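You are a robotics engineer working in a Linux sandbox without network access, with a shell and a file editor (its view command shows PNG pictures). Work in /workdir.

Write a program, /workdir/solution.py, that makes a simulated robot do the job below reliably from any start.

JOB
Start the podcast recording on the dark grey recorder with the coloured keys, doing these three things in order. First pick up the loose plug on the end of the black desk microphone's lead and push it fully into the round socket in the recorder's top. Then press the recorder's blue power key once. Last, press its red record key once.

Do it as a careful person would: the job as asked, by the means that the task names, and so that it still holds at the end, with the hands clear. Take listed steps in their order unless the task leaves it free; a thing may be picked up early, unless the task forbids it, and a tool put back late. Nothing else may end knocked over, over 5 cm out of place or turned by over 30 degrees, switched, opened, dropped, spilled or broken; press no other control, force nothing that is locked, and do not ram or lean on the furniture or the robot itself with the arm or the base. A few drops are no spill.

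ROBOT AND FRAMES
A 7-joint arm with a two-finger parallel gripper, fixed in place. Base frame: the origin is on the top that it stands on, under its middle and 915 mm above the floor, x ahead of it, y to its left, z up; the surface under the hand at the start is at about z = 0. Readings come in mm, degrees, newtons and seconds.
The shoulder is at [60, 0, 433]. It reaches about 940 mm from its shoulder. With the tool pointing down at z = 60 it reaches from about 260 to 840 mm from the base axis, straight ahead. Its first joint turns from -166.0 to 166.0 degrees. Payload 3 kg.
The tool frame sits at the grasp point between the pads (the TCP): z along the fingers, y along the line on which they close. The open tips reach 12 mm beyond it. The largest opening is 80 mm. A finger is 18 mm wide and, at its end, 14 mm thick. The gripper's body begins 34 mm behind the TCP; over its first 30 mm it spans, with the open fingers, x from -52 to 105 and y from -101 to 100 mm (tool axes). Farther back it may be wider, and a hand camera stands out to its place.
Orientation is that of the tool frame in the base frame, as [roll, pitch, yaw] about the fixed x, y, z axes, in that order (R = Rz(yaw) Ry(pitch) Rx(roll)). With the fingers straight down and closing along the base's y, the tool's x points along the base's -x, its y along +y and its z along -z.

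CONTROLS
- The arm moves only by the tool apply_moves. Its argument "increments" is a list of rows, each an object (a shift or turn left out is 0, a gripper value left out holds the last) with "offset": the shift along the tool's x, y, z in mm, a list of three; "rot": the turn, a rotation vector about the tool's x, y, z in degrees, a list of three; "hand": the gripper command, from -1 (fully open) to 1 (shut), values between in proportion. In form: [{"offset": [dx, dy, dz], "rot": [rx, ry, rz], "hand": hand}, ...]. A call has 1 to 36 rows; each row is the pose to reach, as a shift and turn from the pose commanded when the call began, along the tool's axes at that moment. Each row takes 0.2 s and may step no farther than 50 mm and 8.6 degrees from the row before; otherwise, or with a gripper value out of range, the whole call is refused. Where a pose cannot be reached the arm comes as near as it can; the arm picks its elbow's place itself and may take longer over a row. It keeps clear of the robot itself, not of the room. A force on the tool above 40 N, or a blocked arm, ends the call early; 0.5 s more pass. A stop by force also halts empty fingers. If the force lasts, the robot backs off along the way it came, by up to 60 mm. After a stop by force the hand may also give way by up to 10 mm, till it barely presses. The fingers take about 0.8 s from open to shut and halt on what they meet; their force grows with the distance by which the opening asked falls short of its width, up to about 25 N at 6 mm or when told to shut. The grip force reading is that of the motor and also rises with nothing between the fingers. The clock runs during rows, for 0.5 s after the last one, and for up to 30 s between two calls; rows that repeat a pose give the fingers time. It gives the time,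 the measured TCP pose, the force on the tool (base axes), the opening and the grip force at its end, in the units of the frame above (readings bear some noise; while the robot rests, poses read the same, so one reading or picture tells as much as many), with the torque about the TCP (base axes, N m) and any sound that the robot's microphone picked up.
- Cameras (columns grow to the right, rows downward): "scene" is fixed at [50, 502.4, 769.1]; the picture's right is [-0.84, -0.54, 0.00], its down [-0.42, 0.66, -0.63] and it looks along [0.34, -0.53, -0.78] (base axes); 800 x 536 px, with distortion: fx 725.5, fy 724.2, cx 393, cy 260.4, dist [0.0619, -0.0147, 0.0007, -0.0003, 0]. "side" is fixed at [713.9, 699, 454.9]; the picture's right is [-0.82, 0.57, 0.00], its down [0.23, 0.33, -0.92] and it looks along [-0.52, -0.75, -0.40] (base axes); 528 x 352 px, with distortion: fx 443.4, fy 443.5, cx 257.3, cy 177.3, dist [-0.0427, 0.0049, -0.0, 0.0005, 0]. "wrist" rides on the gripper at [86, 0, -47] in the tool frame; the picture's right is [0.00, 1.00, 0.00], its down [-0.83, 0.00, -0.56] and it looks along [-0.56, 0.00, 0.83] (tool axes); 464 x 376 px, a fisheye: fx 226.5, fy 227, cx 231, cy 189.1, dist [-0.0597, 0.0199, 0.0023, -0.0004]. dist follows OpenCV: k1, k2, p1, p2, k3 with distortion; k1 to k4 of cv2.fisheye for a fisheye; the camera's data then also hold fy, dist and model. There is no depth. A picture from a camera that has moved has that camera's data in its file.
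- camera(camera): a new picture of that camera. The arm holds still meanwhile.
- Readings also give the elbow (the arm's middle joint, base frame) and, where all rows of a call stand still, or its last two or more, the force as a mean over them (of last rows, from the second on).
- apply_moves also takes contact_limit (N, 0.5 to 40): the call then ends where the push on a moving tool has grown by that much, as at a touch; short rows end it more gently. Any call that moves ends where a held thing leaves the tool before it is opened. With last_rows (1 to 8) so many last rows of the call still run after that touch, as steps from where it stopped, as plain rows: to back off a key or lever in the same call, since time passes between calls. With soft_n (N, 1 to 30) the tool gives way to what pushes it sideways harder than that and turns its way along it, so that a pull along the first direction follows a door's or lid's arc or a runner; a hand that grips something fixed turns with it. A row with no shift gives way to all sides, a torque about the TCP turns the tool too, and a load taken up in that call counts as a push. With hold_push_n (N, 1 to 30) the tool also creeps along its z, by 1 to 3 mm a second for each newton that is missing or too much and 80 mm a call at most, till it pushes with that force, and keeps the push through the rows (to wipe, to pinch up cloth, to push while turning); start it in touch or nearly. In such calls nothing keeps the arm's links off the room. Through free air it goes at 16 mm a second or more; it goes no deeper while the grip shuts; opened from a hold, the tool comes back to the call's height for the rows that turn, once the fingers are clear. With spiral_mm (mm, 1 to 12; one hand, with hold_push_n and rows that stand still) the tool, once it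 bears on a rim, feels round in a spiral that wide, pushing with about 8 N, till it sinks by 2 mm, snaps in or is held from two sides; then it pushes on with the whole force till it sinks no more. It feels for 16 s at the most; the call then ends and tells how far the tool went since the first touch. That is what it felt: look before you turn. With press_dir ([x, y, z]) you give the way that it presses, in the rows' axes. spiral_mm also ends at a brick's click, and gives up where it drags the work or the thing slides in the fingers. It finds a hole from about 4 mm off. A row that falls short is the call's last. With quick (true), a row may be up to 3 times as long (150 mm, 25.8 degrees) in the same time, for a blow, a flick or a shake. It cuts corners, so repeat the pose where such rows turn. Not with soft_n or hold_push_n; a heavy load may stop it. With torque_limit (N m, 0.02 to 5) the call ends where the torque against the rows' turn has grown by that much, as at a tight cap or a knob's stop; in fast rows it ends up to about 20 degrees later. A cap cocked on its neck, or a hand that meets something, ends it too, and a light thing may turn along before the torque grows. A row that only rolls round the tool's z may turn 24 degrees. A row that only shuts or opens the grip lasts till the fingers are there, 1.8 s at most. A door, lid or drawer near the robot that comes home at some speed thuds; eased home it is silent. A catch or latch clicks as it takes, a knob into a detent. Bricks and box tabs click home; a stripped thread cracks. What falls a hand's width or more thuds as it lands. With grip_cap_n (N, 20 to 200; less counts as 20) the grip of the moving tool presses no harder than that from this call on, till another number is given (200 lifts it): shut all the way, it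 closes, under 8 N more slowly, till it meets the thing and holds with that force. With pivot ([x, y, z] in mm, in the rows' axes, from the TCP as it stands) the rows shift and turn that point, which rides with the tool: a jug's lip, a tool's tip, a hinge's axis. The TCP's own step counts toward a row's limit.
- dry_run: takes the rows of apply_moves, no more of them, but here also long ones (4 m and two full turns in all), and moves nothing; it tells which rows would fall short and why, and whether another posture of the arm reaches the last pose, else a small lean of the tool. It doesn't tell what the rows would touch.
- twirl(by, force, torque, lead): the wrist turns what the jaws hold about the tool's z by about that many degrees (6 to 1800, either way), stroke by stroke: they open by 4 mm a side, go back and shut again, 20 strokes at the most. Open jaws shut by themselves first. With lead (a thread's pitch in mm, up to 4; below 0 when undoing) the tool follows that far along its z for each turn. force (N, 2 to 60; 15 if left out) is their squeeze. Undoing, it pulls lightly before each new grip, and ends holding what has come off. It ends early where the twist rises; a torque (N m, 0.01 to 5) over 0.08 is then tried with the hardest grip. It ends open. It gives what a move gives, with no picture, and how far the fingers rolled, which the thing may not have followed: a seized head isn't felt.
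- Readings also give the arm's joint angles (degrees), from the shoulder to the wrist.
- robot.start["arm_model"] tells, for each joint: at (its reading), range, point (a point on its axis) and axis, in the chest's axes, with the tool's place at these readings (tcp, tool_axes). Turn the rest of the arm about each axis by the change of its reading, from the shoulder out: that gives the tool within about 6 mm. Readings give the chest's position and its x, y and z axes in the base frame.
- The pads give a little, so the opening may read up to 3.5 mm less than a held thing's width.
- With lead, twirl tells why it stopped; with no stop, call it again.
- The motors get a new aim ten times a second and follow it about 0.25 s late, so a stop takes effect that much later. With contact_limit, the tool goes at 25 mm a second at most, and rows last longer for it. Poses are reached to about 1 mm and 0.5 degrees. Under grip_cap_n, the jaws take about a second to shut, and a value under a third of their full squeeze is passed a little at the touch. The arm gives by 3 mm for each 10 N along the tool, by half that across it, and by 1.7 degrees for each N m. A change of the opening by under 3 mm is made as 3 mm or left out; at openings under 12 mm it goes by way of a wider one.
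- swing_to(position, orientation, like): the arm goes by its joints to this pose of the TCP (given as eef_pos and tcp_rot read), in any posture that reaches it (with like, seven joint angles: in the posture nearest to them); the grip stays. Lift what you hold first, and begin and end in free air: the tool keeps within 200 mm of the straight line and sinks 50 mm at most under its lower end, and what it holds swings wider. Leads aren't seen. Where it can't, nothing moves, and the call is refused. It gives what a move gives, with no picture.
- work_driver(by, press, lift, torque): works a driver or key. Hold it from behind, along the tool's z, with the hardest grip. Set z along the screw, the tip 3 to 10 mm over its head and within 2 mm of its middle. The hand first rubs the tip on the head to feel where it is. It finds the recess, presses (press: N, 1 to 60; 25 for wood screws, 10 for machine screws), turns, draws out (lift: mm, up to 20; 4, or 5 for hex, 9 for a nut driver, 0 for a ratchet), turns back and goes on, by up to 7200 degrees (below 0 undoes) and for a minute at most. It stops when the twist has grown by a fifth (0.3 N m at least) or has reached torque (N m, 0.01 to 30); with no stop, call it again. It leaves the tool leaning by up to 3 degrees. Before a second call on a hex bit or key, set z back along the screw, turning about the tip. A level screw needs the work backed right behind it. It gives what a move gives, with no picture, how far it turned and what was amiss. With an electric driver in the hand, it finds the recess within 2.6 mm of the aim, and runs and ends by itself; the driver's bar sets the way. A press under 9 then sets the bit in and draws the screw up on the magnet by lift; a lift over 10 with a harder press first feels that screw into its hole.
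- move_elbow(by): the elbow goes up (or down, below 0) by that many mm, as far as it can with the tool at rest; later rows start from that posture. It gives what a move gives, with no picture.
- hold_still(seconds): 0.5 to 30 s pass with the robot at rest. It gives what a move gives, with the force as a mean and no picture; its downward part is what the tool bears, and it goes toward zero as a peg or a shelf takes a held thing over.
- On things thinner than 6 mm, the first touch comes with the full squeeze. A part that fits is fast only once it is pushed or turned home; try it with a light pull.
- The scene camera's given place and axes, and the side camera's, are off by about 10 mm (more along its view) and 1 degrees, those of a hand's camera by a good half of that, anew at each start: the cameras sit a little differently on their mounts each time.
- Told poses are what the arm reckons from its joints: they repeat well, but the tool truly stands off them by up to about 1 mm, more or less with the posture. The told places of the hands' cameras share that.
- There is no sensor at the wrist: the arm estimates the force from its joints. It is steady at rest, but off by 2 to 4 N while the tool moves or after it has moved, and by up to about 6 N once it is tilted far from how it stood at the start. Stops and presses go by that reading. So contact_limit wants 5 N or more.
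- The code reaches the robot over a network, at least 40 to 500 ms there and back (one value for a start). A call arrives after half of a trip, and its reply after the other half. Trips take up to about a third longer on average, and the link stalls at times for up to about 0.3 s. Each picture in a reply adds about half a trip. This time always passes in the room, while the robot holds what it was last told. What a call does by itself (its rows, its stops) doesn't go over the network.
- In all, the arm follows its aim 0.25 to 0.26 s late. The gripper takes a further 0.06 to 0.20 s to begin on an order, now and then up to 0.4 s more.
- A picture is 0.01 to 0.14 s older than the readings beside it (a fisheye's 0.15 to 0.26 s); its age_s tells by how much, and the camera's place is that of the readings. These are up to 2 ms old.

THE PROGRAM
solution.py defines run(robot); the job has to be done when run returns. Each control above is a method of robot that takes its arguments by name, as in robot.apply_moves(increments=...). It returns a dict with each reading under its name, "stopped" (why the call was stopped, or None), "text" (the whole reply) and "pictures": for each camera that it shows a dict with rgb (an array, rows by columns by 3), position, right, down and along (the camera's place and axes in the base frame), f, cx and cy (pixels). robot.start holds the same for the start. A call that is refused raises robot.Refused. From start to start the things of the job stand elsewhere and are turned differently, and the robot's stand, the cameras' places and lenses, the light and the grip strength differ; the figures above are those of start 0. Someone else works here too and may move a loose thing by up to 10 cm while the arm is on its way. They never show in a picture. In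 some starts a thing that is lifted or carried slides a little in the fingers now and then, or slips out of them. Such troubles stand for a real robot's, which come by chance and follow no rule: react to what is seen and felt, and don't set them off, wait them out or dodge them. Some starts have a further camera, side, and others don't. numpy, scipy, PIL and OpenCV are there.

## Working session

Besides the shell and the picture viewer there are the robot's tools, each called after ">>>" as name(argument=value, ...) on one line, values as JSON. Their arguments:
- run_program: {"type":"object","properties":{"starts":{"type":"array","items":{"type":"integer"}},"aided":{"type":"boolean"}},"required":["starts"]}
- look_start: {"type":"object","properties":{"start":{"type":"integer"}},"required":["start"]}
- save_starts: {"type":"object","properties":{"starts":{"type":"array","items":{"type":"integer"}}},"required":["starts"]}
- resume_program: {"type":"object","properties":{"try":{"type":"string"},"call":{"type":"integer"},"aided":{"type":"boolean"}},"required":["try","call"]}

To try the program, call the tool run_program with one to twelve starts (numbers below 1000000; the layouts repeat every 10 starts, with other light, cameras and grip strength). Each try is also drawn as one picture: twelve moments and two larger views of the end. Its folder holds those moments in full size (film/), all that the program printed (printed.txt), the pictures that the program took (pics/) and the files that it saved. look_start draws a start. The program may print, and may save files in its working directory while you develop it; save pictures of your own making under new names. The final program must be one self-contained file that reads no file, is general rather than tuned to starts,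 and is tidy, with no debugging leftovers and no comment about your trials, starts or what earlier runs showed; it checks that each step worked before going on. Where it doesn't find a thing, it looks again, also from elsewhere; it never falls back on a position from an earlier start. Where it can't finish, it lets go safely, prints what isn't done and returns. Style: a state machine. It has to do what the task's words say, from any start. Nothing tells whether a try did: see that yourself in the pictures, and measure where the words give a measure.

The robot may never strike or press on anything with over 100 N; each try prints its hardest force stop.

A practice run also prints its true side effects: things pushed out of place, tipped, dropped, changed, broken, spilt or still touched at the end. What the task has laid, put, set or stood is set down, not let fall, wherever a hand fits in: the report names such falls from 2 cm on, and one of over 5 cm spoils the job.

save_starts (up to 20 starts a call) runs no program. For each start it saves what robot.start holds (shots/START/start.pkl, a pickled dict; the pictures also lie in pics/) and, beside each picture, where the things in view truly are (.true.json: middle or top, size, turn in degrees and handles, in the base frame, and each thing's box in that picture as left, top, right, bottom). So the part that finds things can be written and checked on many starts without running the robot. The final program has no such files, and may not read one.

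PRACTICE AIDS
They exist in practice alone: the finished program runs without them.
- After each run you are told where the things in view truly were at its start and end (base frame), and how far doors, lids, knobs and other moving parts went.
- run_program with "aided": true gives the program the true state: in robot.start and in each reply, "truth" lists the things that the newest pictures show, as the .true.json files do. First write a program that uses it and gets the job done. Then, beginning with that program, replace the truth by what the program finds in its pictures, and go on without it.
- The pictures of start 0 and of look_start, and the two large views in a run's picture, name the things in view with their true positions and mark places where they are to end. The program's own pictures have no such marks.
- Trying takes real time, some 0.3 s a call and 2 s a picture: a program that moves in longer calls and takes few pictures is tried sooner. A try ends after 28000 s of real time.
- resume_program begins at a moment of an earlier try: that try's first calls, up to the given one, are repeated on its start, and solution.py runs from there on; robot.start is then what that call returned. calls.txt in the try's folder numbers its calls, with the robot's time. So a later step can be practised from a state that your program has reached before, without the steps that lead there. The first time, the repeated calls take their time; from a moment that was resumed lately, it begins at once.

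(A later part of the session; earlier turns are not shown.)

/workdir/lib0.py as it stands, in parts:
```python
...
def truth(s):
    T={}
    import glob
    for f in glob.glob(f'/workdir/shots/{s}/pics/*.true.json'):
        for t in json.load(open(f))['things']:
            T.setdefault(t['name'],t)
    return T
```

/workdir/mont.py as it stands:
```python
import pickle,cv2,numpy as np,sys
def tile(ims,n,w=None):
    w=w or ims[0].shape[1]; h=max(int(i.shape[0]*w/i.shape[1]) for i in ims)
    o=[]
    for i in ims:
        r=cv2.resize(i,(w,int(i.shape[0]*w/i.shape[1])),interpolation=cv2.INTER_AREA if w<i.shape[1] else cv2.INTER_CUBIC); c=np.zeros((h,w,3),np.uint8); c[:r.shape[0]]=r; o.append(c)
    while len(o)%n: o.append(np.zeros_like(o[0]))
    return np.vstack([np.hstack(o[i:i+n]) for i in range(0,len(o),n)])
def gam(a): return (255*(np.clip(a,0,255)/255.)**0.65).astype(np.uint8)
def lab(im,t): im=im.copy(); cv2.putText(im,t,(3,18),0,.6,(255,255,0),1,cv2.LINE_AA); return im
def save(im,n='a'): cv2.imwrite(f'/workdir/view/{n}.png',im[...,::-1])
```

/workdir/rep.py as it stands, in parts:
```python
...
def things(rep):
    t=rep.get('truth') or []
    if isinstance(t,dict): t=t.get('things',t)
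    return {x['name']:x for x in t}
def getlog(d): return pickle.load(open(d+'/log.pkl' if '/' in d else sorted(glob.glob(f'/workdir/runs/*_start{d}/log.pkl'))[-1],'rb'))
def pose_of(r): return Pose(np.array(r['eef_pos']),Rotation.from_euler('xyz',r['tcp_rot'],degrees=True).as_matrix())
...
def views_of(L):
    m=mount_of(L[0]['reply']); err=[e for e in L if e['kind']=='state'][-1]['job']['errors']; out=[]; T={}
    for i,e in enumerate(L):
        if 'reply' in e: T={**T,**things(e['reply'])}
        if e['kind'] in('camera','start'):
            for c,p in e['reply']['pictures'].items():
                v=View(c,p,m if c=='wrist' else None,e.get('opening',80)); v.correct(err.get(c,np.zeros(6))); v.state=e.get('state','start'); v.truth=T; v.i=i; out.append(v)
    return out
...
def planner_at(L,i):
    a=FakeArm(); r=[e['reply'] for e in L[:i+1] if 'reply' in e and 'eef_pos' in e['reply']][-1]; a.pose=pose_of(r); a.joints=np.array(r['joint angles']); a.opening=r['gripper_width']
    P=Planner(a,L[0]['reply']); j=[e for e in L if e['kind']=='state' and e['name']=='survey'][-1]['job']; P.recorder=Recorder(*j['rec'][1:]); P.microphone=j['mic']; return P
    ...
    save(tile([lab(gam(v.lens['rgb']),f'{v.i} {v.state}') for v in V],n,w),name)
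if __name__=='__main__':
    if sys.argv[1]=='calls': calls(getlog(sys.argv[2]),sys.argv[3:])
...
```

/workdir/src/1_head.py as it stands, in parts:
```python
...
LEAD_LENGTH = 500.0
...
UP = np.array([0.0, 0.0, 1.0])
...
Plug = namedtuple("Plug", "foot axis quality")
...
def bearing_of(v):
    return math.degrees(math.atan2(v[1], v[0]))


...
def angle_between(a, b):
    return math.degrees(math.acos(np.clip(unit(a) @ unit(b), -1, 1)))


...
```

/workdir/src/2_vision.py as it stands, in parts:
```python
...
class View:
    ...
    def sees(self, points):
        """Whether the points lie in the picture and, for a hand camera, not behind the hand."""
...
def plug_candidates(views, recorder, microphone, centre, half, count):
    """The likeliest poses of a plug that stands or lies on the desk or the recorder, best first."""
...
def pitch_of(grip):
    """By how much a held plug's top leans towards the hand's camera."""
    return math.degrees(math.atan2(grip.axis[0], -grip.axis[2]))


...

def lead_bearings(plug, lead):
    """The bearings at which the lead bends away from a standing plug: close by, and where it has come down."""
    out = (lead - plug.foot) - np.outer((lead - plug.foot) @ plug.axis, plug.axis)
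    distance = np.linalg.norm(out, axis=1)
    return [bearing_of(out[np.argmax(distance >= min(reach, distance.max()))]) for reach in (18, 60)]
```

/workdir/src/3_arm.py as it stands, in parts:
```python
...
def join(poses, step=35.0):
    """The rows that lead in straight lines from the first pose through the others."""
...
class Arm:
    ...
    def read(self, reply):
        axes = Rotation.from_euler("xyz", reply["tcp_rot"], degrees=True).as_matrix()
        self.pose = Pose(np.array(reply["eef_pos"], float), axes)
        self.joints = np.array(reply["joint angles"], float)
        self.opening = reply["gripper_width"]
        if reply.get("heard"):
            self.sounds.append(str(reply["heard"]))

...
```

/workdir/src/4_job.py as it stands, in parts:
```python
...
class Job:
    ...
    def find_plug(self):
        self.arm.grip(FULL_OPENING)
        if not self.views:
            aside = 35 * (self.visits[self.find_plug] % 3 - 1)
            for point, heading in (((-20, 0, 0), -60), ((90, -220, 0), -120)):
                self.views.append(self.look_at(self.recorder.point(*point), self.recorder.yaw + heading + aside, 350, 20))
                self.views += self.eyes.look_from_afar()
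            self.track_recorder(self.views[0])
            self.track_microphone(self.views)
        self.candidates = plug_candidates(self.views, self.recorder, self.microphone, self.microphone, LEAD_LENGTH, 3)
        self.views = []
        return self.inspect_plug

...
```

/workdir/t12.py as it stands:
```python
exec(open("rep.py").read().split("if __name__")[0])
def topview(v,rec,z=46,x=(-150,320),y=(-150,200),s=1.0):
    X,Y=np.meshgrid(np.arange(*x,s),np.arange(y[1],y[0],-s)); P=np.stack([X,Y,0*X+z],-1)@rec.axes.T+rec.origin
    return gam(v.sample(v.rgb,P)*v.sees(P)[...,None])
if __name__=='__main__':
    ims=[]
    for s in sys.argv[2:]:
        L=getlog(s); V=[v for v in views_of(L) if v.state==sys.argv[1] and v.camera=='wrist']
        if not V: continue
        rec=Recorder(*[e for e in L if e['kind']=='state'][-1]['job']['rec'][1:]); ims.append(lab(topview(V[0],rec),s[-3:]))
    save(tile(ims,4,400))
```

>>> run_program(starts=[31,32,35,37,34,33], aided=true)

```text
start 31: the program ran to its end; ended at 110 s after 66 calls; force stops 0; side effects: none; picture: runs/009_start31/film.png
truly, at the start (base frame, mm): microphone plug middle [254.0, 250.0, 26.0], turned -165.0 degrees; podcast recorder middle [502.0, 106.0, 30.0], turned -135.0 degrees; recorder power key middle [422.0, 52.0, 44.0], slid to -0.0 (shut 0.0, open 2.0); record key middle [449.0, 138.0, 44.0], slid to -0.0 (shut 0.0, open 2.0); desk fader middle [522.0, 214.0, 51.0], slid to 0.0 (shut 0.0, open 70.0); radio fader middle [490.0, 182.0, 51.0], slid to 0.0 (shut 0.0, open 70.0); erase key middle [479.0, 108.0, 44.0], slid to -0.0 (shut 0.0, open 2.0); stop key middle [421.0, 110.0, 44.0], slid to -0.0 (shut 0.0, open 2.0); play key middle [392.0, 81.0, 44.0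], slid to -0.0 (shut 0.0, open 2.0); desk microphone cord middle [315.0, 75.0, 23.0]; foam windscreen middle [315.0, -39.0, 212.0], turned -135.0 degrees; desk microphone middle [315.0, -39.0, 108.0], turned -135.0 degrees
truly, at the end (base frame, mm): microphone plug middle [605.0, 131.0, 70.0], turned -148.0 degrees; podcast recorder middle [502.0, 106.0, 30.0], turned -135.0 degrees; recorder power key middle [422.0, 52.0, 44.0], slid to -0.0 (shut 0.0, open 2.0); record key middle [449.0, 138.0, 44.0], slid to -0.0 (shut 0.0, open 2.0); radio fader middle [490.0, 182.0, 51.0], slid to 0.0 (shut 0.0, open 70.0); erase key middle [479.0, 108.0, 44.0], slid to -0.0 (shut 0.0, open 2.0); stop key middle [421.0, 110.0, 44.0], slid to -0.0 (shut 0.0, open 2.0); play key middle [392.0, 81.0, 44.0], slid to -0.0 (shut 0.0, open 2.0); desk fader middle [522.0, 214.0, 51.0], slid to 0.0 (shut 0.0, open 70.0); desk microphone cord middle [494.0, 16.0, 54.0]; foam windscreen middle [315.0, -39.0, 212.0], turned -135.0 degrees; desk microphone middle [315.0, -39.0, 108.0], turned -135.0 degrees; lid middle [601.0, -205.0, 210.0], turned -135.0 degrees; podcast recorder cord middle [679.0, -66.0, 20.0]; water bottle middle [601.0, -205.0, 107.0], turned -135.0 degrees; bench disinfectant jar lid middle [502.0, -290.0, 256.0], turned -135.0 degrees
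truly, parts that move: recorder power key slides from 0 (shut) to 2 (open) mm: -0 at the start, -0 to -0 on the way, -0 at the end; record key slides from 0 (shut) to 2 (open) mm: -0 at the start, -0 to -0 on the way, -0 at the end; desk fader slides from 0 (shut) to 70 (open) mm: 0 at the start, 0 to 0 on the way, 0 at the end; radio fader slides from 0 (shut) to 70 (open) mm: 0 at the start, 0 to 0 on the way, 0 at the end; erase key slides from 0 (shut) to 2 (open) mm: -0 at the start, -0 to -0 on the way, -0 at the end; stop key slides from 0 (shut) to 2 (open) mm: -0 at the start, -0 to -0 on the way, -0 at the end; play key slides from 0 (shut) to 2 (open) mm: -0 at the start, -0 to -0 on the way, -0 at the end; mirror light switch turns from -8 (shut) to 8 (open) degrees: 8 at the start, 8 to 8 on the way, 8 at the end
The microphone is plugged in, and the power key and the record key have each been pressed once.

start 32: the program ran to its end; ended at 113 s after 67 calls; force stops 0; side effects: none; picture: runs/009_start32/film.png
truly, at the start (base frame, mm): microphone plug middle [252.0, 213.0, 25.0], turned 45.0 degrees; podcast recorder middle [467.0, 142.0, 30.0], turned -135.0 degrees; recorder power key middle [387.0, 87.0, 44.0], slid to -0.0 (shut 0.0, open 2.0); record key middle [414.0, 173.0, 44.0], slid to -0.0 (shut 0.0, open 2.0); foam windscreen middle [279.0, -3.0, 212.0], turned -135.0 degrees; lid middle [566.0, -170.0, 210.0], turned -135.0 degrees; bench disinfectant jar lid middle [467.0, -254.0, 256.0], turned -135.0 degrees; desk microphone middle [279.0, -3.0, 108.0], turned -135.0 degrees; water bottle middle [566.0, -170.0, 107.0], turned -135.0 degrees; desk microphone cord middle [350.0, 87.0, 45.0]; bench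 disinfectant jar middle [467.0, -254.0, 118.0], turned -135.0 degrees; play key middle [357.0, 117.0, 44.0], slid to -0.0 (shut 0.0, open 2.0); stop key middle [385.0, 145.0, 44.0], slid to -0.0 (shut 0.0, open 2.0); erase key middle [443.0, 144.0, 44.0], slid to -0.0 (shut 0.0, open 2.0); glass middle [329.0, -201.0, 46.0], turned -135.0 degrees; styling gel jar pump middle [363.0, -356.0, 162.0], slid to -0.0 (shut 0.0, open 14.0)
truly, at the end (base frame, mm): microphone plug middle [569.0, 166.0, 70.0], turned -73.0 degrees; podcast recorder middle [467.0, 142.0, 30.0], turned -135.0 degrees; recorder power key middle [387.0, 87.0, 44.0], slid to -0.0 (shut 0.0, open 2.0); record key middle [414.0, 173.0, 44.0], slid to -0.0 (shut 0.0, open 2.0); radio fader middle [455.0, 217.0, 51.0], slid to 0.0 (shut 0.0, open 70.0); erase key middle [443.0, 144.0, 44.0], slid to -0.0 (shut 0.0, open 2.0); stop key middle [385.0, 145.0, 44.0], slid to -0.0 (shut 0.0, open 2.0); play key middle [357.0, 117.0, 44.0], slid to -0.0 (shut 0.0, open 2.0); desk fader middle [486.0, 249.0, 51.0], slid to 0.0 (shut 0.0, open 70.0); desk microphone cord middle [445.0, 64.0, 54.0]; foam windscreen middle [280.0, -2.0, 212.0], turned -133.0 degrees; desk microphone middle [280.0, -2.0, 108.0], turned -133.0 degrees; lid middle [566.0, -170.0, 210.0], turned -135.0 degrees; podcast recorder cord middle [643.0, -31.0, 20.0]; water bottle middle [566.0, -170.0, 107.0], turned -135.0 degrees; bench disinfectant jar lid middle [467.0, -254.0, 256.0], turned -135.0 degrees
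truly, parts that move: recorder power key slides from 0 (shut) to 2 (open) mm: -0 at the start, -0 to -0 on the way, -0 at the end; record key slides from 0 (shut) to 2 (open) mm: -0 at the start, -0 to -0 on the way, -0 at the end; play key slides from 0 (shut) to 2 (open) mm: -0 at the start, -0 to -0 on the way, -0 at the end; stop key slides from 0 (shut) to 2 (open) mm: -0 at the start, -0 to -0 on the way, -0 at the end; erase key slides from 0 (shut) to 2 (open) mm: -0 at the start, -0 to -0 on the way, -0 at the end; styling gel jar pump slides from 0 (shut) to 14 (open) mm: -0 at the start, -0 to -0 on the way, -0 at the end; radio fader slides from 0 (shut) to 70 (open) mm: 0 at the start, 0 to 0 on the way, 0 at the end; desk fader slides from 0 (shut) to 70 (open) mm: 0 at the start, 0 to 0 on the way, 0 at the end
The microphone is plugged in, and the power key and the record key have each been pressed once.

start 35: the program ran to its end; ended at 127 s after 65 calls; force stops 0; side effects: none; picture: runs/009_start35/film.png
truly, at the start (base frame, mm): microphone plug middle [297.0, 409.0, 25.0], turned 39.0 degrees; podcast recorder middle [643.0, 247.0, 30.0], turned -135.0 degrees; recorder power key middle [564.0, 193.0, 44.0], slid to -0.0 (shut 0.0, open 2.0); record key middle [590.0, 279.0, 44.0], slid to -0.0 (shut 0.0, open 2.0); green spray bottle trigger middle [284.0, -109.0, 190.0], turned to -0.0 degrees (shut 0.0, open 20.0); neck brush middle [371.0, -124.0, 65.0], turned -135.0 degrees; foam windscreen middle [456.0, 103.0, 212.0], turned -135.0 degrees; styling gel jar pump middle [540.0, -250.0, 162.0], slid to -0.0 (shut 0.0, open 14.0); bench disinfectant jar lid middle [643.0, -148.0, 256.0], turned -135.0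 degrees; practice wig block middle [369.0, -341.0, 127.0], turned -135.0 degrees; green spray bottle middle [255.0, -95.0, 117.0], turned 155.0 degrees; glass middle [506.0, -95.0, 46.0], turned -135.0 degrees; desk microphone middle [456.0, 103.0, 108.0], turned -135.0 degrees; bench disinfectant jar middle [643.0, -148.0, 118.0], turned -135.0 degrees; styling gel jar middle [548.0, -258.0, 69.0], turned -135.0 degrees; cutting comb middle [364.0, -11.0, 2.0], turned -45.0 degrees
truly, at the end (base frame, mm): microphone plug middle [746.0, 272.0, 70.0], turned -21.0 degrees; podcast recorder middle [643.0, 247.0, 30.0], turned -135.0 degrees; recorder power key middle [564.0, 193.0, 44.0], slid to -0.0 (shut 0.0, open 2.0); record key middle [590.0, 279.0, 44.0], slid to -0.0 (shut 0.0, open 2.0); radio fader middle [631.0, 323.0, 51.0], slid to 0.0 (shut 0.0, open 70.0); erase key middle [620.0, 250.0, 44.0], slid to -0.0 (shut 0.0, open 2.0); stop key middle [562.0, 251.0, 44.0], slid to -0.0 (shut 0.0, open 2.0); desk microphone cord middle [592.0, 185.0, 60.0]; play key middle [534.0, 223.0, 44.0], slid to -0.0 (shut 0.0, open 2.0); desk fader middle [663.0, 355.0, 51.0], slid to 0.0 (shut 0.0, open 70.0); foam windscreen middle [456.0, 103.0, 212.0], turned -135.0 degrees; desk microphone middle [456.0, 103.0, 108.0], turned -135.0 degrees; lid middle [742.0, -64.0, 210.0], turned -135.0 degrees; podcast recorder cord middle [820.0, 75.0, 20.0]; water bottle middle [742.0, -64.0, 107.0], turned -135.0 degrees; tool cabinet top drawer middle [450.0, 250.0, -150.0], slid to 0.0 (shut 0.0, open 430.0)
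truly, parts that move: recorder power key slides from 0 (shut) to 2 (open) mm: -0 at the start, -0 to -0 on the way, -0 at the end; record key slides from 0 (shut) to 2 (open) mm: -0 at the start, -0 to -0 on the way, -0 at the end; green spray bottle trigger turns from 0 (shut) to 20 (open) degrees: -0 at the start, -0 to -0 on the way, -0 at the end; styling gel jar pump slides from 0 (shut) to 14 (open) mm: -0 at the start, -0 to -0 on the way, -0 at the end; radio fader slides from 0 (shut) to 70 (open) mm: 0 at the start, 0 to 0 on the way, 0 at the end; desk fader slides from 0 (shut) to 70 (open) mm: 0 at the start, 0 to 0 on the way, 0 at the end; stop key slides from 0 (shut) to 2 (open) mm: -0 at the start, -0 to -0 on the way, -0 at the end; erase key slides from 0 (shut) to 2 (open) mm: -0 at the start, -0 to -0 on the way, -0 at the end
The microphone is plugged in, and the power key and the record key have each been pressed once.

start 37: the program ran to its end; ended at 230 s after 150 calls; force stops 0; side effects: none; picture: runs/009_start37/film.png
truly, at the start (base frame, mm): microphone plug middle [240.0, 165.0, 25.0], turned -167.0 degrees; podcast recorder middle [431.0, 35.0, 30.0], turned -135.0 degrees; recorder power key middle [351.0, -19.0, 44.0], slid to -0.0 (shut 0.0, open 2.0); record key middle [378.0, 67.0, 44.0], slid to -0.0 (shut 0.0, open 2.0); desk fader middle [451.0, 143.0, 51.0], slid to 0.0 (shut 0.0, open 70.0); radio fader middle [419.0, 111.0, 51.0], slid to 0.0 (shut 0.0, open 70.0)
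truly, at the end (base frame, mm): microphone plug middle [534.0, 59.0, 71.0], turned -138.0 degrees; podcast recorder middle [431.0, 35.0, 30.0], turned -135.0 degrees; recorder power key middle [351.0, -19.0, 44.0], slid to -0.0 (shut 0.0, open 2.0); record key middle [378.0, 67.0, 44.0], slid to -0.0 (shut 0.0, open 2.0); radio fader middle [419.0, 111.0, 51.0], slid to 0.0 (shut 0.0, open 70.0); erase key middle [408.0, 37.0, 44.0], slid to -0.0 (shut 0.0, open 2.0); stop key middle [350.0, 39.0, 44.0], slid to -0.0 (shut 0.0, open 2.0); play key middle [322.0, 11.0, 44.0], slid to -0.0 (shut 0.0, open 2.0); desk fader middle [451.0, 143.0, 51.0], slid to 0.0 (shut 0.0, open 70.0); desk microphone cord middle [410.0, -37.0, 51.0]; foam windscreen middle [244.0, -108.0, 212.0], turned -133.0 degrees; desk microphone middle [244.0, -108.0, 108.0], turned -133.0 degrees; lid middle [530.0, -276.0, 210.0], turned -135.0 degrees; podcast recorder cord middle [608.0, -137.0, 20.0]; water bottle middle [530.0, -276.0, 107.0], turned -135.0 degrees; tool cabinet top drawer middle [237.0, 38.0, -150.0], slid to 0.0 (shut 0.0, open 430.0)
truly, parts that move: recorder power key slides from 0 (shut) to 2 (open) mm: -0 at the start, -0 to -0 on the way, -0 at the end; record key slides from 0 (shut) to 2 (open) mm: -0 at the start, -0 to -0 on the way, -0 at the end; desk fader slides from 0 (shut) to 70 (open) mm: 0 at the start, 0 to 0 on the way, 0 at the end; radio fader slides from 0 (shut) to 70 (open) mm: 0 at the start, 0 to 0 on the way, 0 at the end; stop key slides from 0 (shut) to 2 (open) mm: -0 at the start, -0 to -0 on the way, -0 at the end; play key slides from 0 (shut) to 2 (open) mm: -0 at the start, -0 to -0 on the way, -0 at the end; erase key slides from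 0 (shut) to 2 (open) mm: -0 at the start, -0 to 0.1 on the way, -0 at the end; tool cabinet top drawer slides from 0 (shut) to 430 (open) mm: 0 at the start, 0 to 0 on the way, 0 at the end
Interrupted in grasp: there is no free way
Interrupted in grasp: there is no free way
Interrupted in lift: stopped in row 6: the held thing left the tool; the commanded pose is now the measured one
The microphone is plugged in, and the power key and the record key have each been pressed once.

start 34: the program ran to its end; ended at 198 s after 74 calls; force stops 0; side effects: none; picture: runs/009_start34/film.png
truly, at the start (base frame, mm): microphone plug middle [288.0, 227.0, 25.0], turned 51.0 degrees; podcast recorder middle [502.0, 106.0, 30.0], turned -135.0 degrees; recorder power key middle [422.0, 52.0, 44.0], slid to -0.0 (shut 0.0, open 2.0); record key middle [449.0, 138.0, 44.0], slid to -0.0 (shut 0.0, open 2.0); foam windscreen middle [315.0, -39.0, 212.0], turned -135.0 degrees; erase key middle [479.0, 108.0, 44.0], slid to -0.0 (shut 0.0, open 2.0); radio fader middle [490.0, 182.0, 51.0], slid to 0.0 (shut 0.0, open 70.0); stop key middle [421.0, 110.0, 44.0], slid to -0.0 (shut 0.0, open 2.0); desk fader middle [522.0, 214.0, 51.0], slid to 0.0 (shut 0.0, open 70.0); play key middle [392.0, 81.0, 44.0], slid to -0.0 (shut 0.0, open 2.0); desk microphone cord middle [371.0, 76.0, 44.0]; desk microphone middle [315.0, -39.0, 108.0], turned -135.0 degrees; lid middle [601.0, -205.0, 210.0], turned -135.0 degrees; podcast recorder cord middle [679.0, -66.0, 20.0]; mirror light switch middle [860.0, -40.0, 285.0], turned to 8.0 degrees (shut -8.0, open 8.0); water bottle middle [601.0, -205.0, 107.0], turned -135.0 degrees
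truly, at the end (base frame, mm): microphone plug middle [604.0, 134.0, 72.0], turned -50.0 degrees; podcast recorder middle [502.0, 107.0, 30.0], turned -135.0 degrees; recorder power key middle [422.0, 52.0, 44.0], slid to -0.0 (shut 0.0, open 2.0); record key middle [448.0, 138.0, 44.0], slid to -0.0 (shut 0.0, open 2.0); radio fader middle [489.0, 182.0, 51.0], slid to 0.0 (shut 0.0, open 70.0); erase key middle [478.0, 109.0, 44.0], slid to -0.0 (shut 0.0, open 2.0); stop key middle [420.0, 110.0, 44.0], slid to -0.0 (shut 0.0, open 2.0); desk microphone cord middle [475.0, 33.0, 56.0]; play key middle [392.0, 81.0, 44.0], slid to -0.0 (shut 0.0, open 2.0); desk fader middle [521.0, 214.0, 51.0], slid to 0.0 (shut 0.0, open 70.0); foam windscreen middle [315.0, -39.0, 212.0], turned -135.0 degrees; desk microphone middle [315.0, -39.0, 108.0], turned -135.0 degrees; lid middle [601.0, -205.0, 210.0], turned -135.0 degrees; podcast recorder cord middle [678.0, -66.0, 20.0]; water bottle middle [601.0, -205.0, 107.0], turned -135.0 degrees; tool cabinet top drawer middle [308.0, 109.0, -150.0], slid to 0.0 (shut 0.0, open 430.0)
truly, parts that move: recorder power key slides from 0 (shut) to 2 (open) mm: -0 at the start, -0 to -0 on the way, -0 at the end; record key slides from 0 (shut) to 2 (open) mm: -0 at the start, -0 to -0 on the way, -0 at the end; erase key slides from 0 (shut) to 2 (open) mm: -0 at the start, -0 to -0 on the way, -0 at the end; radio fader slides from 0 (shut) to 70 (open) mm: 0 at the start, 0 to 0 on the way, 0 at the end; stop key slides from 0 (shut) to 2 (open) mm: -0 at the start, -0 to -0 on the way, -0 at the end; desk fader slides from 0 (shut) to 70 (open) mm: 0 at the start, 0 to 0 on the way, 0 at the end; play key slides from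 0 (shut) to 2 (open) mm: -0 at the start, -0 to -0 on the way, -0 at the end; mirror light switch turns from -8 (shut) to 8 (open) degrees: 8 at the start, 8 to 8 on the way, 8 at the end
The microphone is plugged in, and the power key and the record key have each been pressed once.

start 33: the program ran to its end; ended at 186 s after 97 calls; force stops 0; side effects: none; picture: runs/009_start33/film.png
truly, at the start (base frame, mm): microphone plug middle [56.0, 642.0, 27.0], turned 174.0 degrees; podcast recorder middle [280.0, 530.0, 30.0], turned -90.0 degrees; recorder power key middle [262.0, 435.0, 44.0], slid to -0.0 (shut 0.0, open 2.0); record key middle [220.0, 515.0, 44.0], slid to -0.0 (shut 0.0, open 2.0); foam windscreen middle [250.0, 295.0, 212.0], turned -90.0 degrees; desk microphone middle [250.0, 295.0, 108.0], turned -90.0 degrees; bench disinfectant jar lid middle [560.0, 250.0, 256.0], turned -90.0 degrees; green spray bottle trigger middle [278.0, 24.0, 190.0], turned to -0.0 degrees (shut 0.0, open 20.0); play key middle [220.0, 435.0, 44.0], slid to -0.0 (shut 0.0, open 2.0); lid middle [570.0, 380.0, 210.0], turned -90.0 degrees; stop key middle [220.0, 475.0, 44.0], slid to -0.0 (shut 0.0, open 2.0); desk microphone cord middle [207.0, 476.0, 46.0]; neck brush middle [350.0, 75.0, 65.0], turned -90.0 degrees; glass middle [425.0, 190.0, 46.0], turned -90.0 degrees; erase key middle [262.0, 515.0, 44.0], slid to -0.0 (shut 0.0, open 2.0); cutting comb middle [265.0, 150.0, 2.0], turned 0.0 degrees
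truly, at the end (base frame, mm): microphone plug middle [335.0, 619.0, 70.0], turned 170.0 degrees; podcast recorder middle [280.0, 530.0, 30.0], turned -90.0 degrees; recorder power key middle [262.0, 435.0, 44.0], slid to -0.0 (shut 0.0, open 2.0); record key middle [220.0, 515.0, 44.0], slid to -0.0 (shut 0.0, open 2.0); radio fader middle [218.0, 575.0, 51.0], slid to 0.0 (shut 0.0, open 70.0); erase key middle [262.0, 515.0, 44.0], slid to -0.0 (shut 0.0, open 2.0); stop key middle [220.0, 475.0, 44.0], slid to -0.0 (shut 0.0, open 2.0); play key middle [220.0, 435.0, 44.0], slid to -0.0 (shut 0.0, open 2.0); desk fader middle [218.0, 620.0, 51.0], slid to 0.0 (shut 0.0, open 70.0); foam windscreen middle [250.0, 295.0, 212.0], turned -90.0 degrees; desk microphone cord middle [387.0, 457.0, 73.0]; desk microphone middle [250.0, 295.0, 108.0], turned -90.0 degrees; lid middle [570.0, 380.0, 210.0], turned -90.0 degrees; podcast recorder cord middle [527.0, 533.0, 20.0]; water bottle middle [570.0, 380.0, 107.0], turned -90.0 degrees; tool cabinet top drawer middle [141.0, 395.0, -150.0], slid to 0.0 (shut 0.0, open 430.0)
truly, parts that move: recorder power key slides from 0 (shut) to 2 (open) mm: -0 at the start, -0 to -0 on the way, -0 at the end; record key slides from 0 (shut) to 2 (open) mm: -0 at the start, -0 to -0 on the way, -0 at the end; green spray bottle trigger turns from 0 (shut) to 20 (open) degrees: -0 at the start, -0 to -0 on the way, -0 at the end; play key slides from 0 (shut) to 2 (open) mm: -0 at the start, -0 to -0 on the way, -0 at the end; stop key slides from 0 (shut) to 2 (open) mm: -0 at the start, -0 to -0 on the way, -0 at the end; erase key slides from 0 (shut) to 2 (open) mm: -0 at the start, -0 to -0 on the way, -0 at the end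; radio fader slides from 0 (shut) to 70 (open) mm: 0 at the start, 0 to 0 on the way, 0 at the end; desk fader slides from 0 (shut) to 70 (open) mm: 0 at the start, 0 to 0 on the way, 0 at the end
The microphone is plugged in, and the power key and the record key have each been pressed once.
```

```bash
cd /workdir && cat > sm.py <<'E'
exec(open("rep.py").read().split("if __name__")[0])
for s in sys.argv[1:]:
    L=getlog(s); T={}; out=[]; snd=[]; last=None
    for e in L:
        if 'reply' in e:
            T={**T,**things(e['reply'])}
            if 'eef_pos' in e['reply']: last=e['reply']
            if e['reply'].get('heard'): snd.append(e['reply']['heard'])
            continue
        j=e['job']; n=e['name']; x=''; p=T.get('microphone plug')
        if n=='inspect_plug' and j.get('found'): x=' '.join('%.2f(q%.2f d%.2f l%.2f)'%tuple(f) for f in sorted(j['found'])[::-1][:1])
        if n=='grasp' and j.get('bearings'): x='dark%.2f near%.0f far%.0f head%.0f'%(j.get('dark',0),*j['bearings'])
        if n in('lift','aim') and j.get('grip') and p:
            g=Plug(*j['grip']); P=pose_of(last); x='pitch%.0f foot%s q%.2f'%(pitch_of(g),g.foot.round(1),g.quality)+(' err%s tilt%d/%.0f'%((g.foot+25*g.axis-(np.array(p['centre'])-P.p)@P.R).round(1),p['tilt'],angle_between(P.R@g.axis,UP)))
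        if n in('insert','rock') and p: x='z%.0f tilt%d'%(p['centre'][2]-25,p['tilt'])
        if e['next'] and e['next'].startswith('exc'): x+=' EXC '+e['next'][4:60]
        out.append(n.replace('_plug','').replace('press_','')+('[%s]'%' '.join([x]+snd).strip() if x or snd else '')+('{%.0fs}'%e['cpu'] if e['cpu']>8 else '')); snd=[]
    print(s,' '.join(out))
E
python3 sm.py 31 32 35 37 34 33
```

```text
31 find_recorder survey find inspect[1.58(q0.76 d0.68 l0.96)] grasp[dark0.74 near-130 far-98 head-140] lift[pitch-2 foot[-2.9  0.1 29.7] q1.00 err[ 1.  -0.1 -1.5] tilt3/2] carry aim[pitch-3 foot[-3.4  0.1 30.4] q0.86 err[ 0.1  0.2 -1. ] tilt4/3] insert[z45 tilt0 snap] release check power[click] record[click] finish
32 find_recorder survey find inspect[1.71(q0.87 d0.72 l0.97)] grasp[dark0.92 near40 far3 head30] lift[pitch-4 foot[-3.6 -0.2 32.4] q0.88 err[-1.8 -0.1  2.2] tilt4/6] carry aim[pitch-1 foot[-5.8 -0.2 34.1] q1.00 err[-1.7  0.9  2.8] tilt1/1] insert[z45 tilt1 snap] release check power[click] record[click] finish
35 find_recorder survey find inspect[1.85(q0.90 d0.97 l0.94)] grasp[dark0.79 near-19 far-46 head-19] lift[pitch-2 foot[-2.6  1.4 32.5] q0.89 err[-2.   0.8  0.2] tilt2/2] carry aim[pitch3 foot[-7.4  1.1 35.2] q1.00 err[-3.1  1.2  0.9] tilt5/3] insert[z45 tilt1 snap] release check power[click] record[click] finish
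37 find_recorder survey find inspect[1.64(q0.78 d0.77 l0.95)] grasp[EXC NoWay('there is no free way')] recover survey find inspect[1.74(q0.89 d0.77 l0.94)] grasp[EXC NoWay('there is no free way')] recover survey find inspect[1.69(q0.85 d0.74 l0.94)] grasp[dark0.70 near-141 far-110 head-131] lift[pitch-0 foot[ 0.5  0.1 30.8] q0.00 err[ 20.7  -9.8 -24.9] tilt24/16 EXC Blocked('stopped in row 6: the held thing left the tool;] recover survey[thud] find inspect[1.60(q0.70 d0.86 l0.92)] grasp[dark0.80 near-145 far-110 head-135] lift[pitch-4 foot[-2.6 -0.7 30.3] q0.83 err[-1.3  0.5  0.5] tilt17/18] carry aim[pitch-5 foot[-2.7 -0.5 30.8] q1.00 err[-2.6  0.4  1.4] tilt2/5] insert[z45 tilt3 snap] release check power[click] record[click] finish
34 find_recorder survey find inspect[1.87(q0.89 d0.99 l0.97)] grasp[dark0.89 near32 far-16 head22] lift[pitch2 foot[-4.6 -1.  27.5] q0.90 err[ 2.  -0.1  1.6] tilt11/2] carry aim[pitch7 foot[-5.  -0.9 27.2] q0.80 err[ 4.3 -1.   1.3] tilt9/7] insert[z54 tilt13] rock[z47 tilt8 snap] release check power[click] record[click] finish
33 find_recorder survey find inspect[1.01(q0.41 d0.31 l0.88)] inspect[0.93(q0.29 d0.48 l0.81)] inspect[0.86(q0.25 d0.43 l0.79)] inspect[0.86(q0.25 d0.43 l0.79)] find{9s} inspect[1.85(q0.91 d0.90 l0.98)] grasp[dark0.63 near-54 far-45 head-66] lift[pitch-1 foot[-1.7 -0.  32. ] q0.83 err[ 0.2 -0.6  1.2] tilt14/13] carry aim[pitch-2 foot[-2.5  0.1 33.1] q1.00 err[-1.  -0.4  1.9] tilt1/3] insert[z45 tilt2 snap] release check power[click] record[click] finish
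```

```bash
cd /workdir && python3 rep.py calls 34 grasp lift aim insert rock release | cut -c1-210; python3 rep.py pics 34 grasp lift aim insert check; python3 - <<'E'
exec(open("/workdir/rep.py").read().split("if __name__")[0])
L=getlog('33')
for e in L:
    if e['kind']=='state' and e['name']=='find_plug': print([(np.round(c[0]),np.round(c[1],1),round(float(c[2]),2)) for c in e['job']['candidates']],e['cpu'])
E
```

```text
29 grasp 4 41.1 [300.3, 211.3, 170.4] [179.9, -0.2, -42.8] F [1.6, 3.2, -0.7] w 80.1   [288.0, 227.0, 25.0] 0
31 grasp 4 45.1 [287.5, 224.0, 119.3] [-179.4, -0.7, 21.6] F [2.1, 1.4, 0.9] w 80.1   [288.0, 227.0, 25.0] 0
33 grasp 3 47.2 [287.5, 224.0, 119.3] [-179.4, -0.8, 21.6] F [2.1, 1.4, 0.9] w 60.0   [288.0, 227.0, 25.0] 0
34 grasp 7 49.4 [288.1, 227.3, 46.7] [-178.9, -0.8, 21.6] F [2.2, 1.0, 0.8] w 60.0   [288.0, 227.0, 25.0] 0
35 grasp 3 51.1 [288.1, 227.3, 46.7] [-178.9, -0.8, 21.6] F [2.2, 1.0, 0.8] w 24.9   [288.0, 227.0, 25.0] 0
36 grasp 5 52.8 [289.6, 227.4, 32.5] [-178.8, -1.0, 21.6] F [3.5, 2.5, 8.8] w 24.9   [286.0, 225.0, 26.0] 5
37 grasp 3 54.2 [286.6, 225.7, 27.0] [-179.7, -0.4, 21.6] F [2.2, 1.7, 4.2] w 24.9   [282.0, 222.0, 26.0] 14
38 grasp 3 56.0 [286.6, 225.6, 27.4] [-179.7, -0.4, 21.6] F [2.5, 2.1, 3.0] w 18.3   [281.0, 224.0, 26.0] 11
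40 lift 7 58.2 [288.4, 204.9, 76.0] [-179.7, -0.4, 21.6] F [0.6, 0.4, -2.7] w 18.3   [283.0, 203.0, 75.0] 11
46 aim 3 67.4 [558.1, 58.7, 110.0] [-179.9, -0.1, -81.4] F [1.5, 0.4, -1.5] w 18.3   [557.0, 65.0, 109.0] 9
49 insert 7 70.1 [602.8, 129.2, 108.3] [180.0, -6.4, -80.8] F [1.2, 1.8, -1.0] w 18.3   [602.0, 135.0, 106.0] 15
51 insert 4 72.0 [604.4, 128.2, 91.6] [179.9, -6.5, -81.3] F [0.0, 2.3, -1.2] w 18.3   [604.0, 134.0, 90.0] 15
52 insert 3 73.4 [602.9, 128.8, 91.3] [-180.0, -7.0, -81.4] F [2.1, 0.6, -0.9] w 18.3   [602.0, 134.0, 90.0] 16
53 insert 5 83.5 [604.3, 130.8, 81.1] [-179.5, -5.4, -80.5] F [-0.6, 1.8, 2.8] w 18.3  stopped in row 5: it sank and bears again, or is held from two sides;  [603.0, 136.0, 79.0] 13
55 rock 3 84.8 [604.6, 128.2, 80.1] [-179.7, 0.6, -80.2] F [-0.6, 4.2, 0.2] w 18.3   [604.0, 134.0, 79.0] 7
56 rock 5 102.2 [604.0, 128.0, 76.4] [-178.5, 0.5, -81.1] F [11.2, -4.9, 5.9] w 18.3   [603.0, 134.0, 75.0] 8
57 rock 6 104.1 [603.7, 131.5, 78.9] [-178.8, -10.9, -80.6] F [10.3, -6.6, 8.3] w 18.3   [603.0, 137.0, 76.0] 17
58 rock 5 121.1 [604.3, 130.4, 78.8] [179.8, -11.1, -77.8] F [5.4, 7.3, 6.4] w 18.3   [603.0, 136.0, 76.0] 15
59 rock 10 123.9 [605.6, 123.0, 76.8] [179.7, 7.7, -77.4] F [4.1, 7.6, 6.1] w 18.3   [605.0, 129.0, 77.0] 4
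60 rock 5 140.8 [605.8, 123.6, 72.8] [179.4, 6.7, -78.2] F [-0.6, 0.7, 11.6] w 18.3   [605.0, 130.0, 72.0] 3
61 rock 13 144.2 [605.1, 128.8, 75.4] [179.5, -18.9, -77.4] F [2.7, -6.5, 12.4] w 18.3 snap  [604.0, 134.0, 72.0] 11
62 rock 5 156.6 [605.1, 128.7, 75.5] [179.2, -19.5, -77.5] F [0.9, 0.9, 0.9] w 18.3  stopped in row 5: it sank and bears again, or is held from two sides;  [604.0, 134.0, 72.0] 8
64 release 3 158.5 [605.3, 129.3, 75.4] [179.2, -19.6, -77.5] F [-0.5, 2.0, 2.2] w 80.1   [604.0, 134.0, 72.0] 7
65 release 13 161.8 [596.0, 168.5, 174.7] [179.2, -19.6, -77.5] F [1.3, 0.3, -0.9] w 80.1   [604.0, 134.0, 72.0] 7
[(array([211., 494.,  52.]), array([-0.7,  0.7,  0. ]), 4.05), (array([331., 532.,  52.]), array([ 0.3, -1. ,  0. ]), 3.85), (array([451., 519.,  10.]), array([-0.7, -0.7,  0. ]), 3.55)] 5.142503218
[(array([ 56., 645.,   0.]), array([0., 0., 1.]), 3.38), (array([327., 532.,  52.]), array([ 0.3, -1. ,  0. ]), 3.06), (array([272., 358.,  10.]), array([-1. , -0.3,  0. ]), 2.98)] 8.716039818
```

View /workdir/view/a.png

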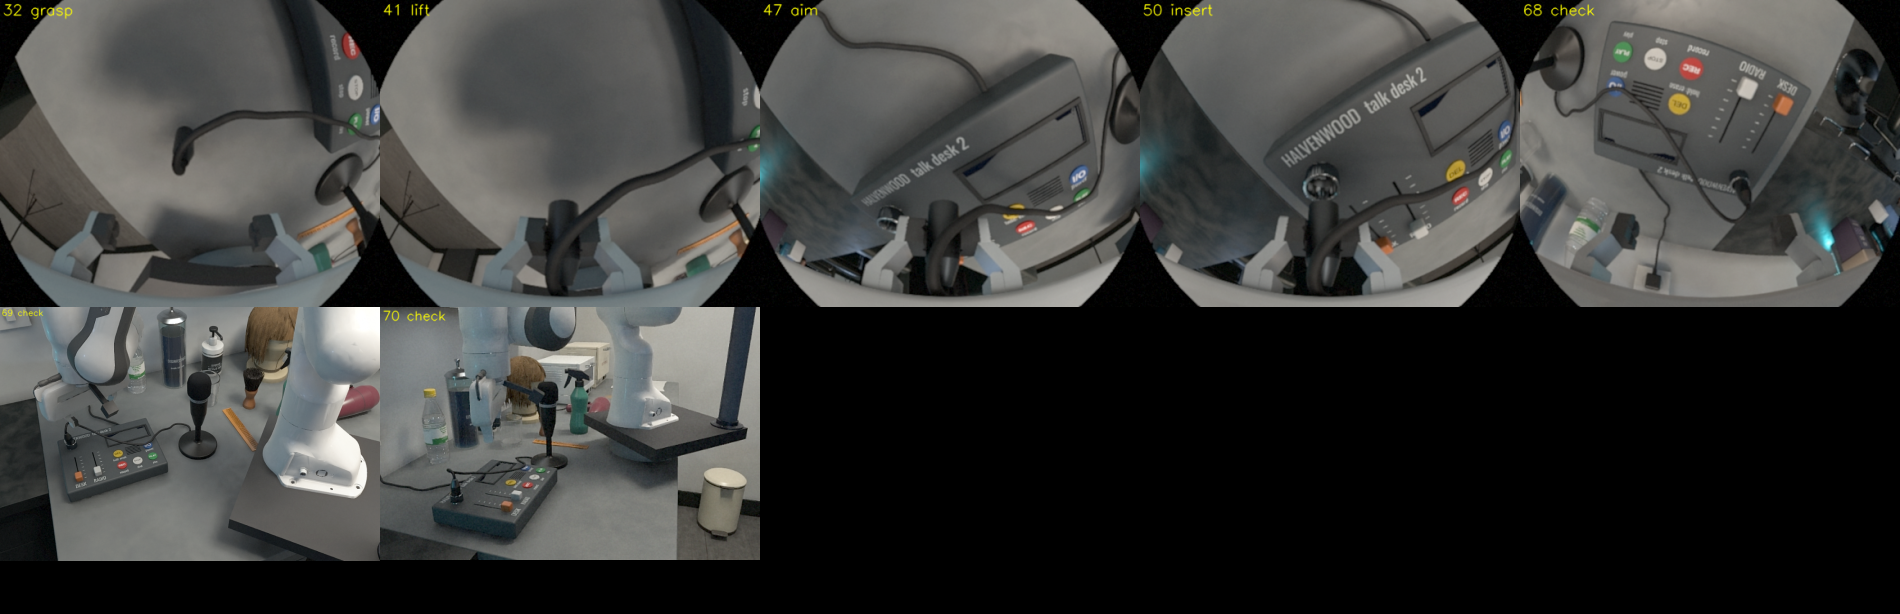

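```bash
cd /workdir && python3 t12.py check 31 32 33 34 35 37; python3 - <<'E'
exec(open("/workdir/rep.py").read().split("if __name__")[0])
for s in '31 32 33 34 35 37'.split():
    L=getlog(s); j=[e for e in L if e['kind']=='state' and e['name']=='grasp'][0]['job']; p=Plug(*j['plug']); l=j['lead']-p.foot; h=l@p.axis; r=np.linalg.norm(l-np.outer(h,p.axis),axis=1)
    print(s,' '.join('%.0f,%.0f'%x for x in list(zip(r,h))[2:24:2]),'| b',' '.join('%.0f'%bearing_of(x-(x@p.axis)*p.axis) for x in l[4:26:4]))
    for e in L:
        if e['kind']=='apply_moves' and e['state']=='grasp' and e['reply']['eef_pos'][2]<40+p.foot[2] : print('   z%.1f F%.1f t%d'%(e['reply']['eef_pos'][2],e['reply']['force'][2],things(e['reply']).get('microphone plug',{'tilt':-1})['tilt']),end='')
    print()
E
```

```text
31 2,58 6,65 11,71 19,74 26,73 33,70 38,65 44,60 49,57 55,53 61,50 | b -136 -130 -124 -113 -102 -95
   z35.1 F7.3 t3   z33.4 F9.2 t5   z31.6 F3.4 t3
32 3,57 7,64 13,70 19,74 26,77 34,77 41,75 47,73 53,71 59,68 64,64 | b 45 40 26 16 6 -3
   z34.1 F9.8 t5   z31.4 F12.9 t5   z31.5 F12.8 t3
33 3,57 7,64 14,68 22,70 30,71 38,72 45,73 53,74 61,75 69,74 77,74 | b -60 -53 -48 -46 -45 -44
   z32.4 F3.4 t13   z32.3 F2.2 t13   z32.1 F2.7 t14
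34 2,58 6,65 10,72 15,77 22,80 28,80 35,78 41,75 47,72 53,69 58,66 | b 52 37 16 3 -8 -18
   z32.5 F8.8 t5   z27.0 F4.2 t14   z27.4 F3.0 t11
35 2,58 6,65 12,69 20,70 28,70 35,69 42,68 49,66 56,65 64,64 71,62 | b -9 -19 -30 -40 -46 -49
   z33.1 F4.3 t1   z32.0 F5.4 t1   z32.1 F5.1 t1
37 1,58 1,66 4,73 11,76 19,76 26,74 34,71 40,67 46,63 52,59 57,56 | b 134 -147 -138 -129 -119 -111
   z33.2 F6.8 t5   z31.1 F8.4 t6   z31.1 F9.8 t5   z31.9 F7.6 t3   z30.0 F9.5 t3   z29.9 F10.6 t2
```

View /workdir/view/a.png

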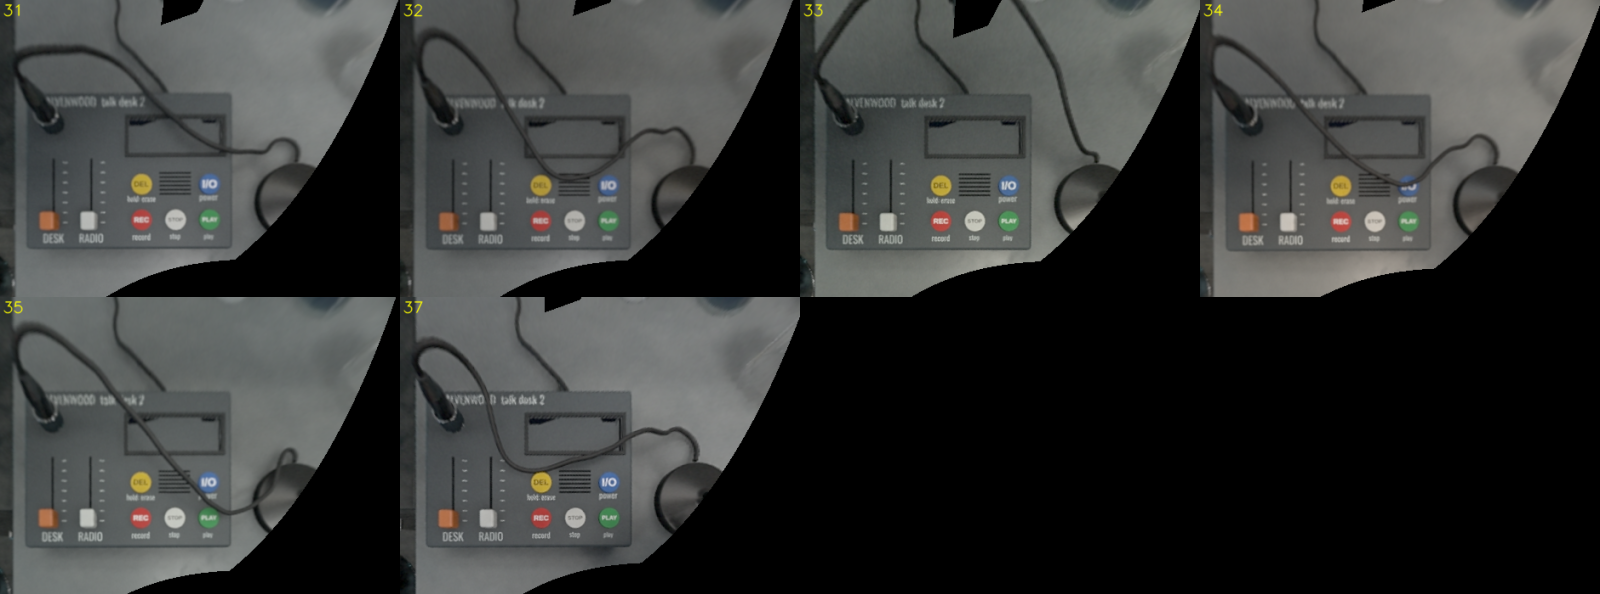

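```bash
cd /workdir && cat > t14.py <<'E'
exec(open("rep.py").read().split("if __name__")[0])
for s in sys.argv[1:]:
    L=getlog(s); i0=[i for i,e in enumerate(L) if e['kind']=='state' and e['name']=='survey'][0]; L=L[:i0+1]
    V=[v for v in views_of(L) if v.state=='survey' or v.camera!='wrist']; P=planner_at(L,len(L)); c=np.array(V[-1].truth['microphone plug']['centre']); o=[]
    for vs in (V,[v for v in V if v.camera!='side']):
        t=time.time(); G=plug_candidates(vs,P.recorder,P.microphone,P.microphone,LEAD_LENGTH,4)
        o.append(' '.join(('*%.2f' if np.linalg.norm(g.foot+25*g.axis-c)<20 else '%.2f')%g.quality+('u' if g.axis[2]>.5 else 'l')+('R' if g.foot[2]>30 else '') for g in G))
    print(s[-2:],' | '.join(o),' seen',[int(v.sees(c)) for v in V],'%.1fs'%(time.time()-t))
E
python3 t14.py 21 22 23 25 28 29 31 32 33 34 35 37
```

```text
21 *5.92u 3.34lR 2.57l 2.42lR | *4.92u 2.84lR 2.16lR 2.04l  seen [1, 1, 1, 1, 1, 1] 2.3s
22 *5.92u 3.45lR 2.96l 2.87lR | *4.92u 2.80lR 2.47lR 2.42l  seen [1, 1, 1, 1, 1, 1] 2.5s
23 3.52lR *3.48u 3.16l 2.95lR | 2.88lR 2.79lR 2.76l *2.48u  seen [1, 1, 1, 0, 0, 1] 2.5s
25 *3.65u 3.53lR 2.95lR 2.60l | 2.86lR *2.65u 2.45lR 2.18l  seen [1, 1, 1, 0, 0, 1] 2.3s
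28 *3.85u 3.01lR 2.90lR 2.90lR | *3.07u 2.58lR 2.55lR 2.47lR  seen [1, 1, 1, 0, 0, 1] 2.1s
29 *5.75uR 2.76lR 2.70l 2.57lR | *4.77uR 2.42lR 2.25lR 2.06lR  seen [1, 1, 1, 1, 1, 1] 2.4s
31 *8.00u 3.86l 3.84lR 3.70lR | *6.00u 3.26lR 3.02lR 2.95l  seen [1, 1, 1, 1, 1, 1, 1, 1] 3.8s
32 *7.86u 4.62lR 4.60l 3.76lR | *5.91u 3.48lR 3.38l 2.91lR  seen [1, 1, 1, 1, 1, 1, 1, 1] 3.6s
33 4.05lR 3.85lR 3.55l *3.28u | 2.80lR 2.63lR 2.54l 2.34l  seen [1, 1, 1, 1, 1, 0, 0, 1] 4.6s
34 *7.84u 4.69lR 4.62l 3.83lR | *5.84u 3.49lR 3.26l 3.16lR  seen [1, 1, 1, 1, 1, 1, 1, 1] 4.0s
35 *5.61u 4.53l 4.47lR 3.88l | *3.68u 3.35l 3.16lR 3.16l  seen [1, 1, 1, 1, 1, 0, 0, 1] 4.4s
37 *6.00u 4.40l 3.65lR 3.33lR | *4.00u 2.81l 2.51u 2.41lR  seen [1, 1, 1, 1, 1, 1, 1, 1] 4.7s
```

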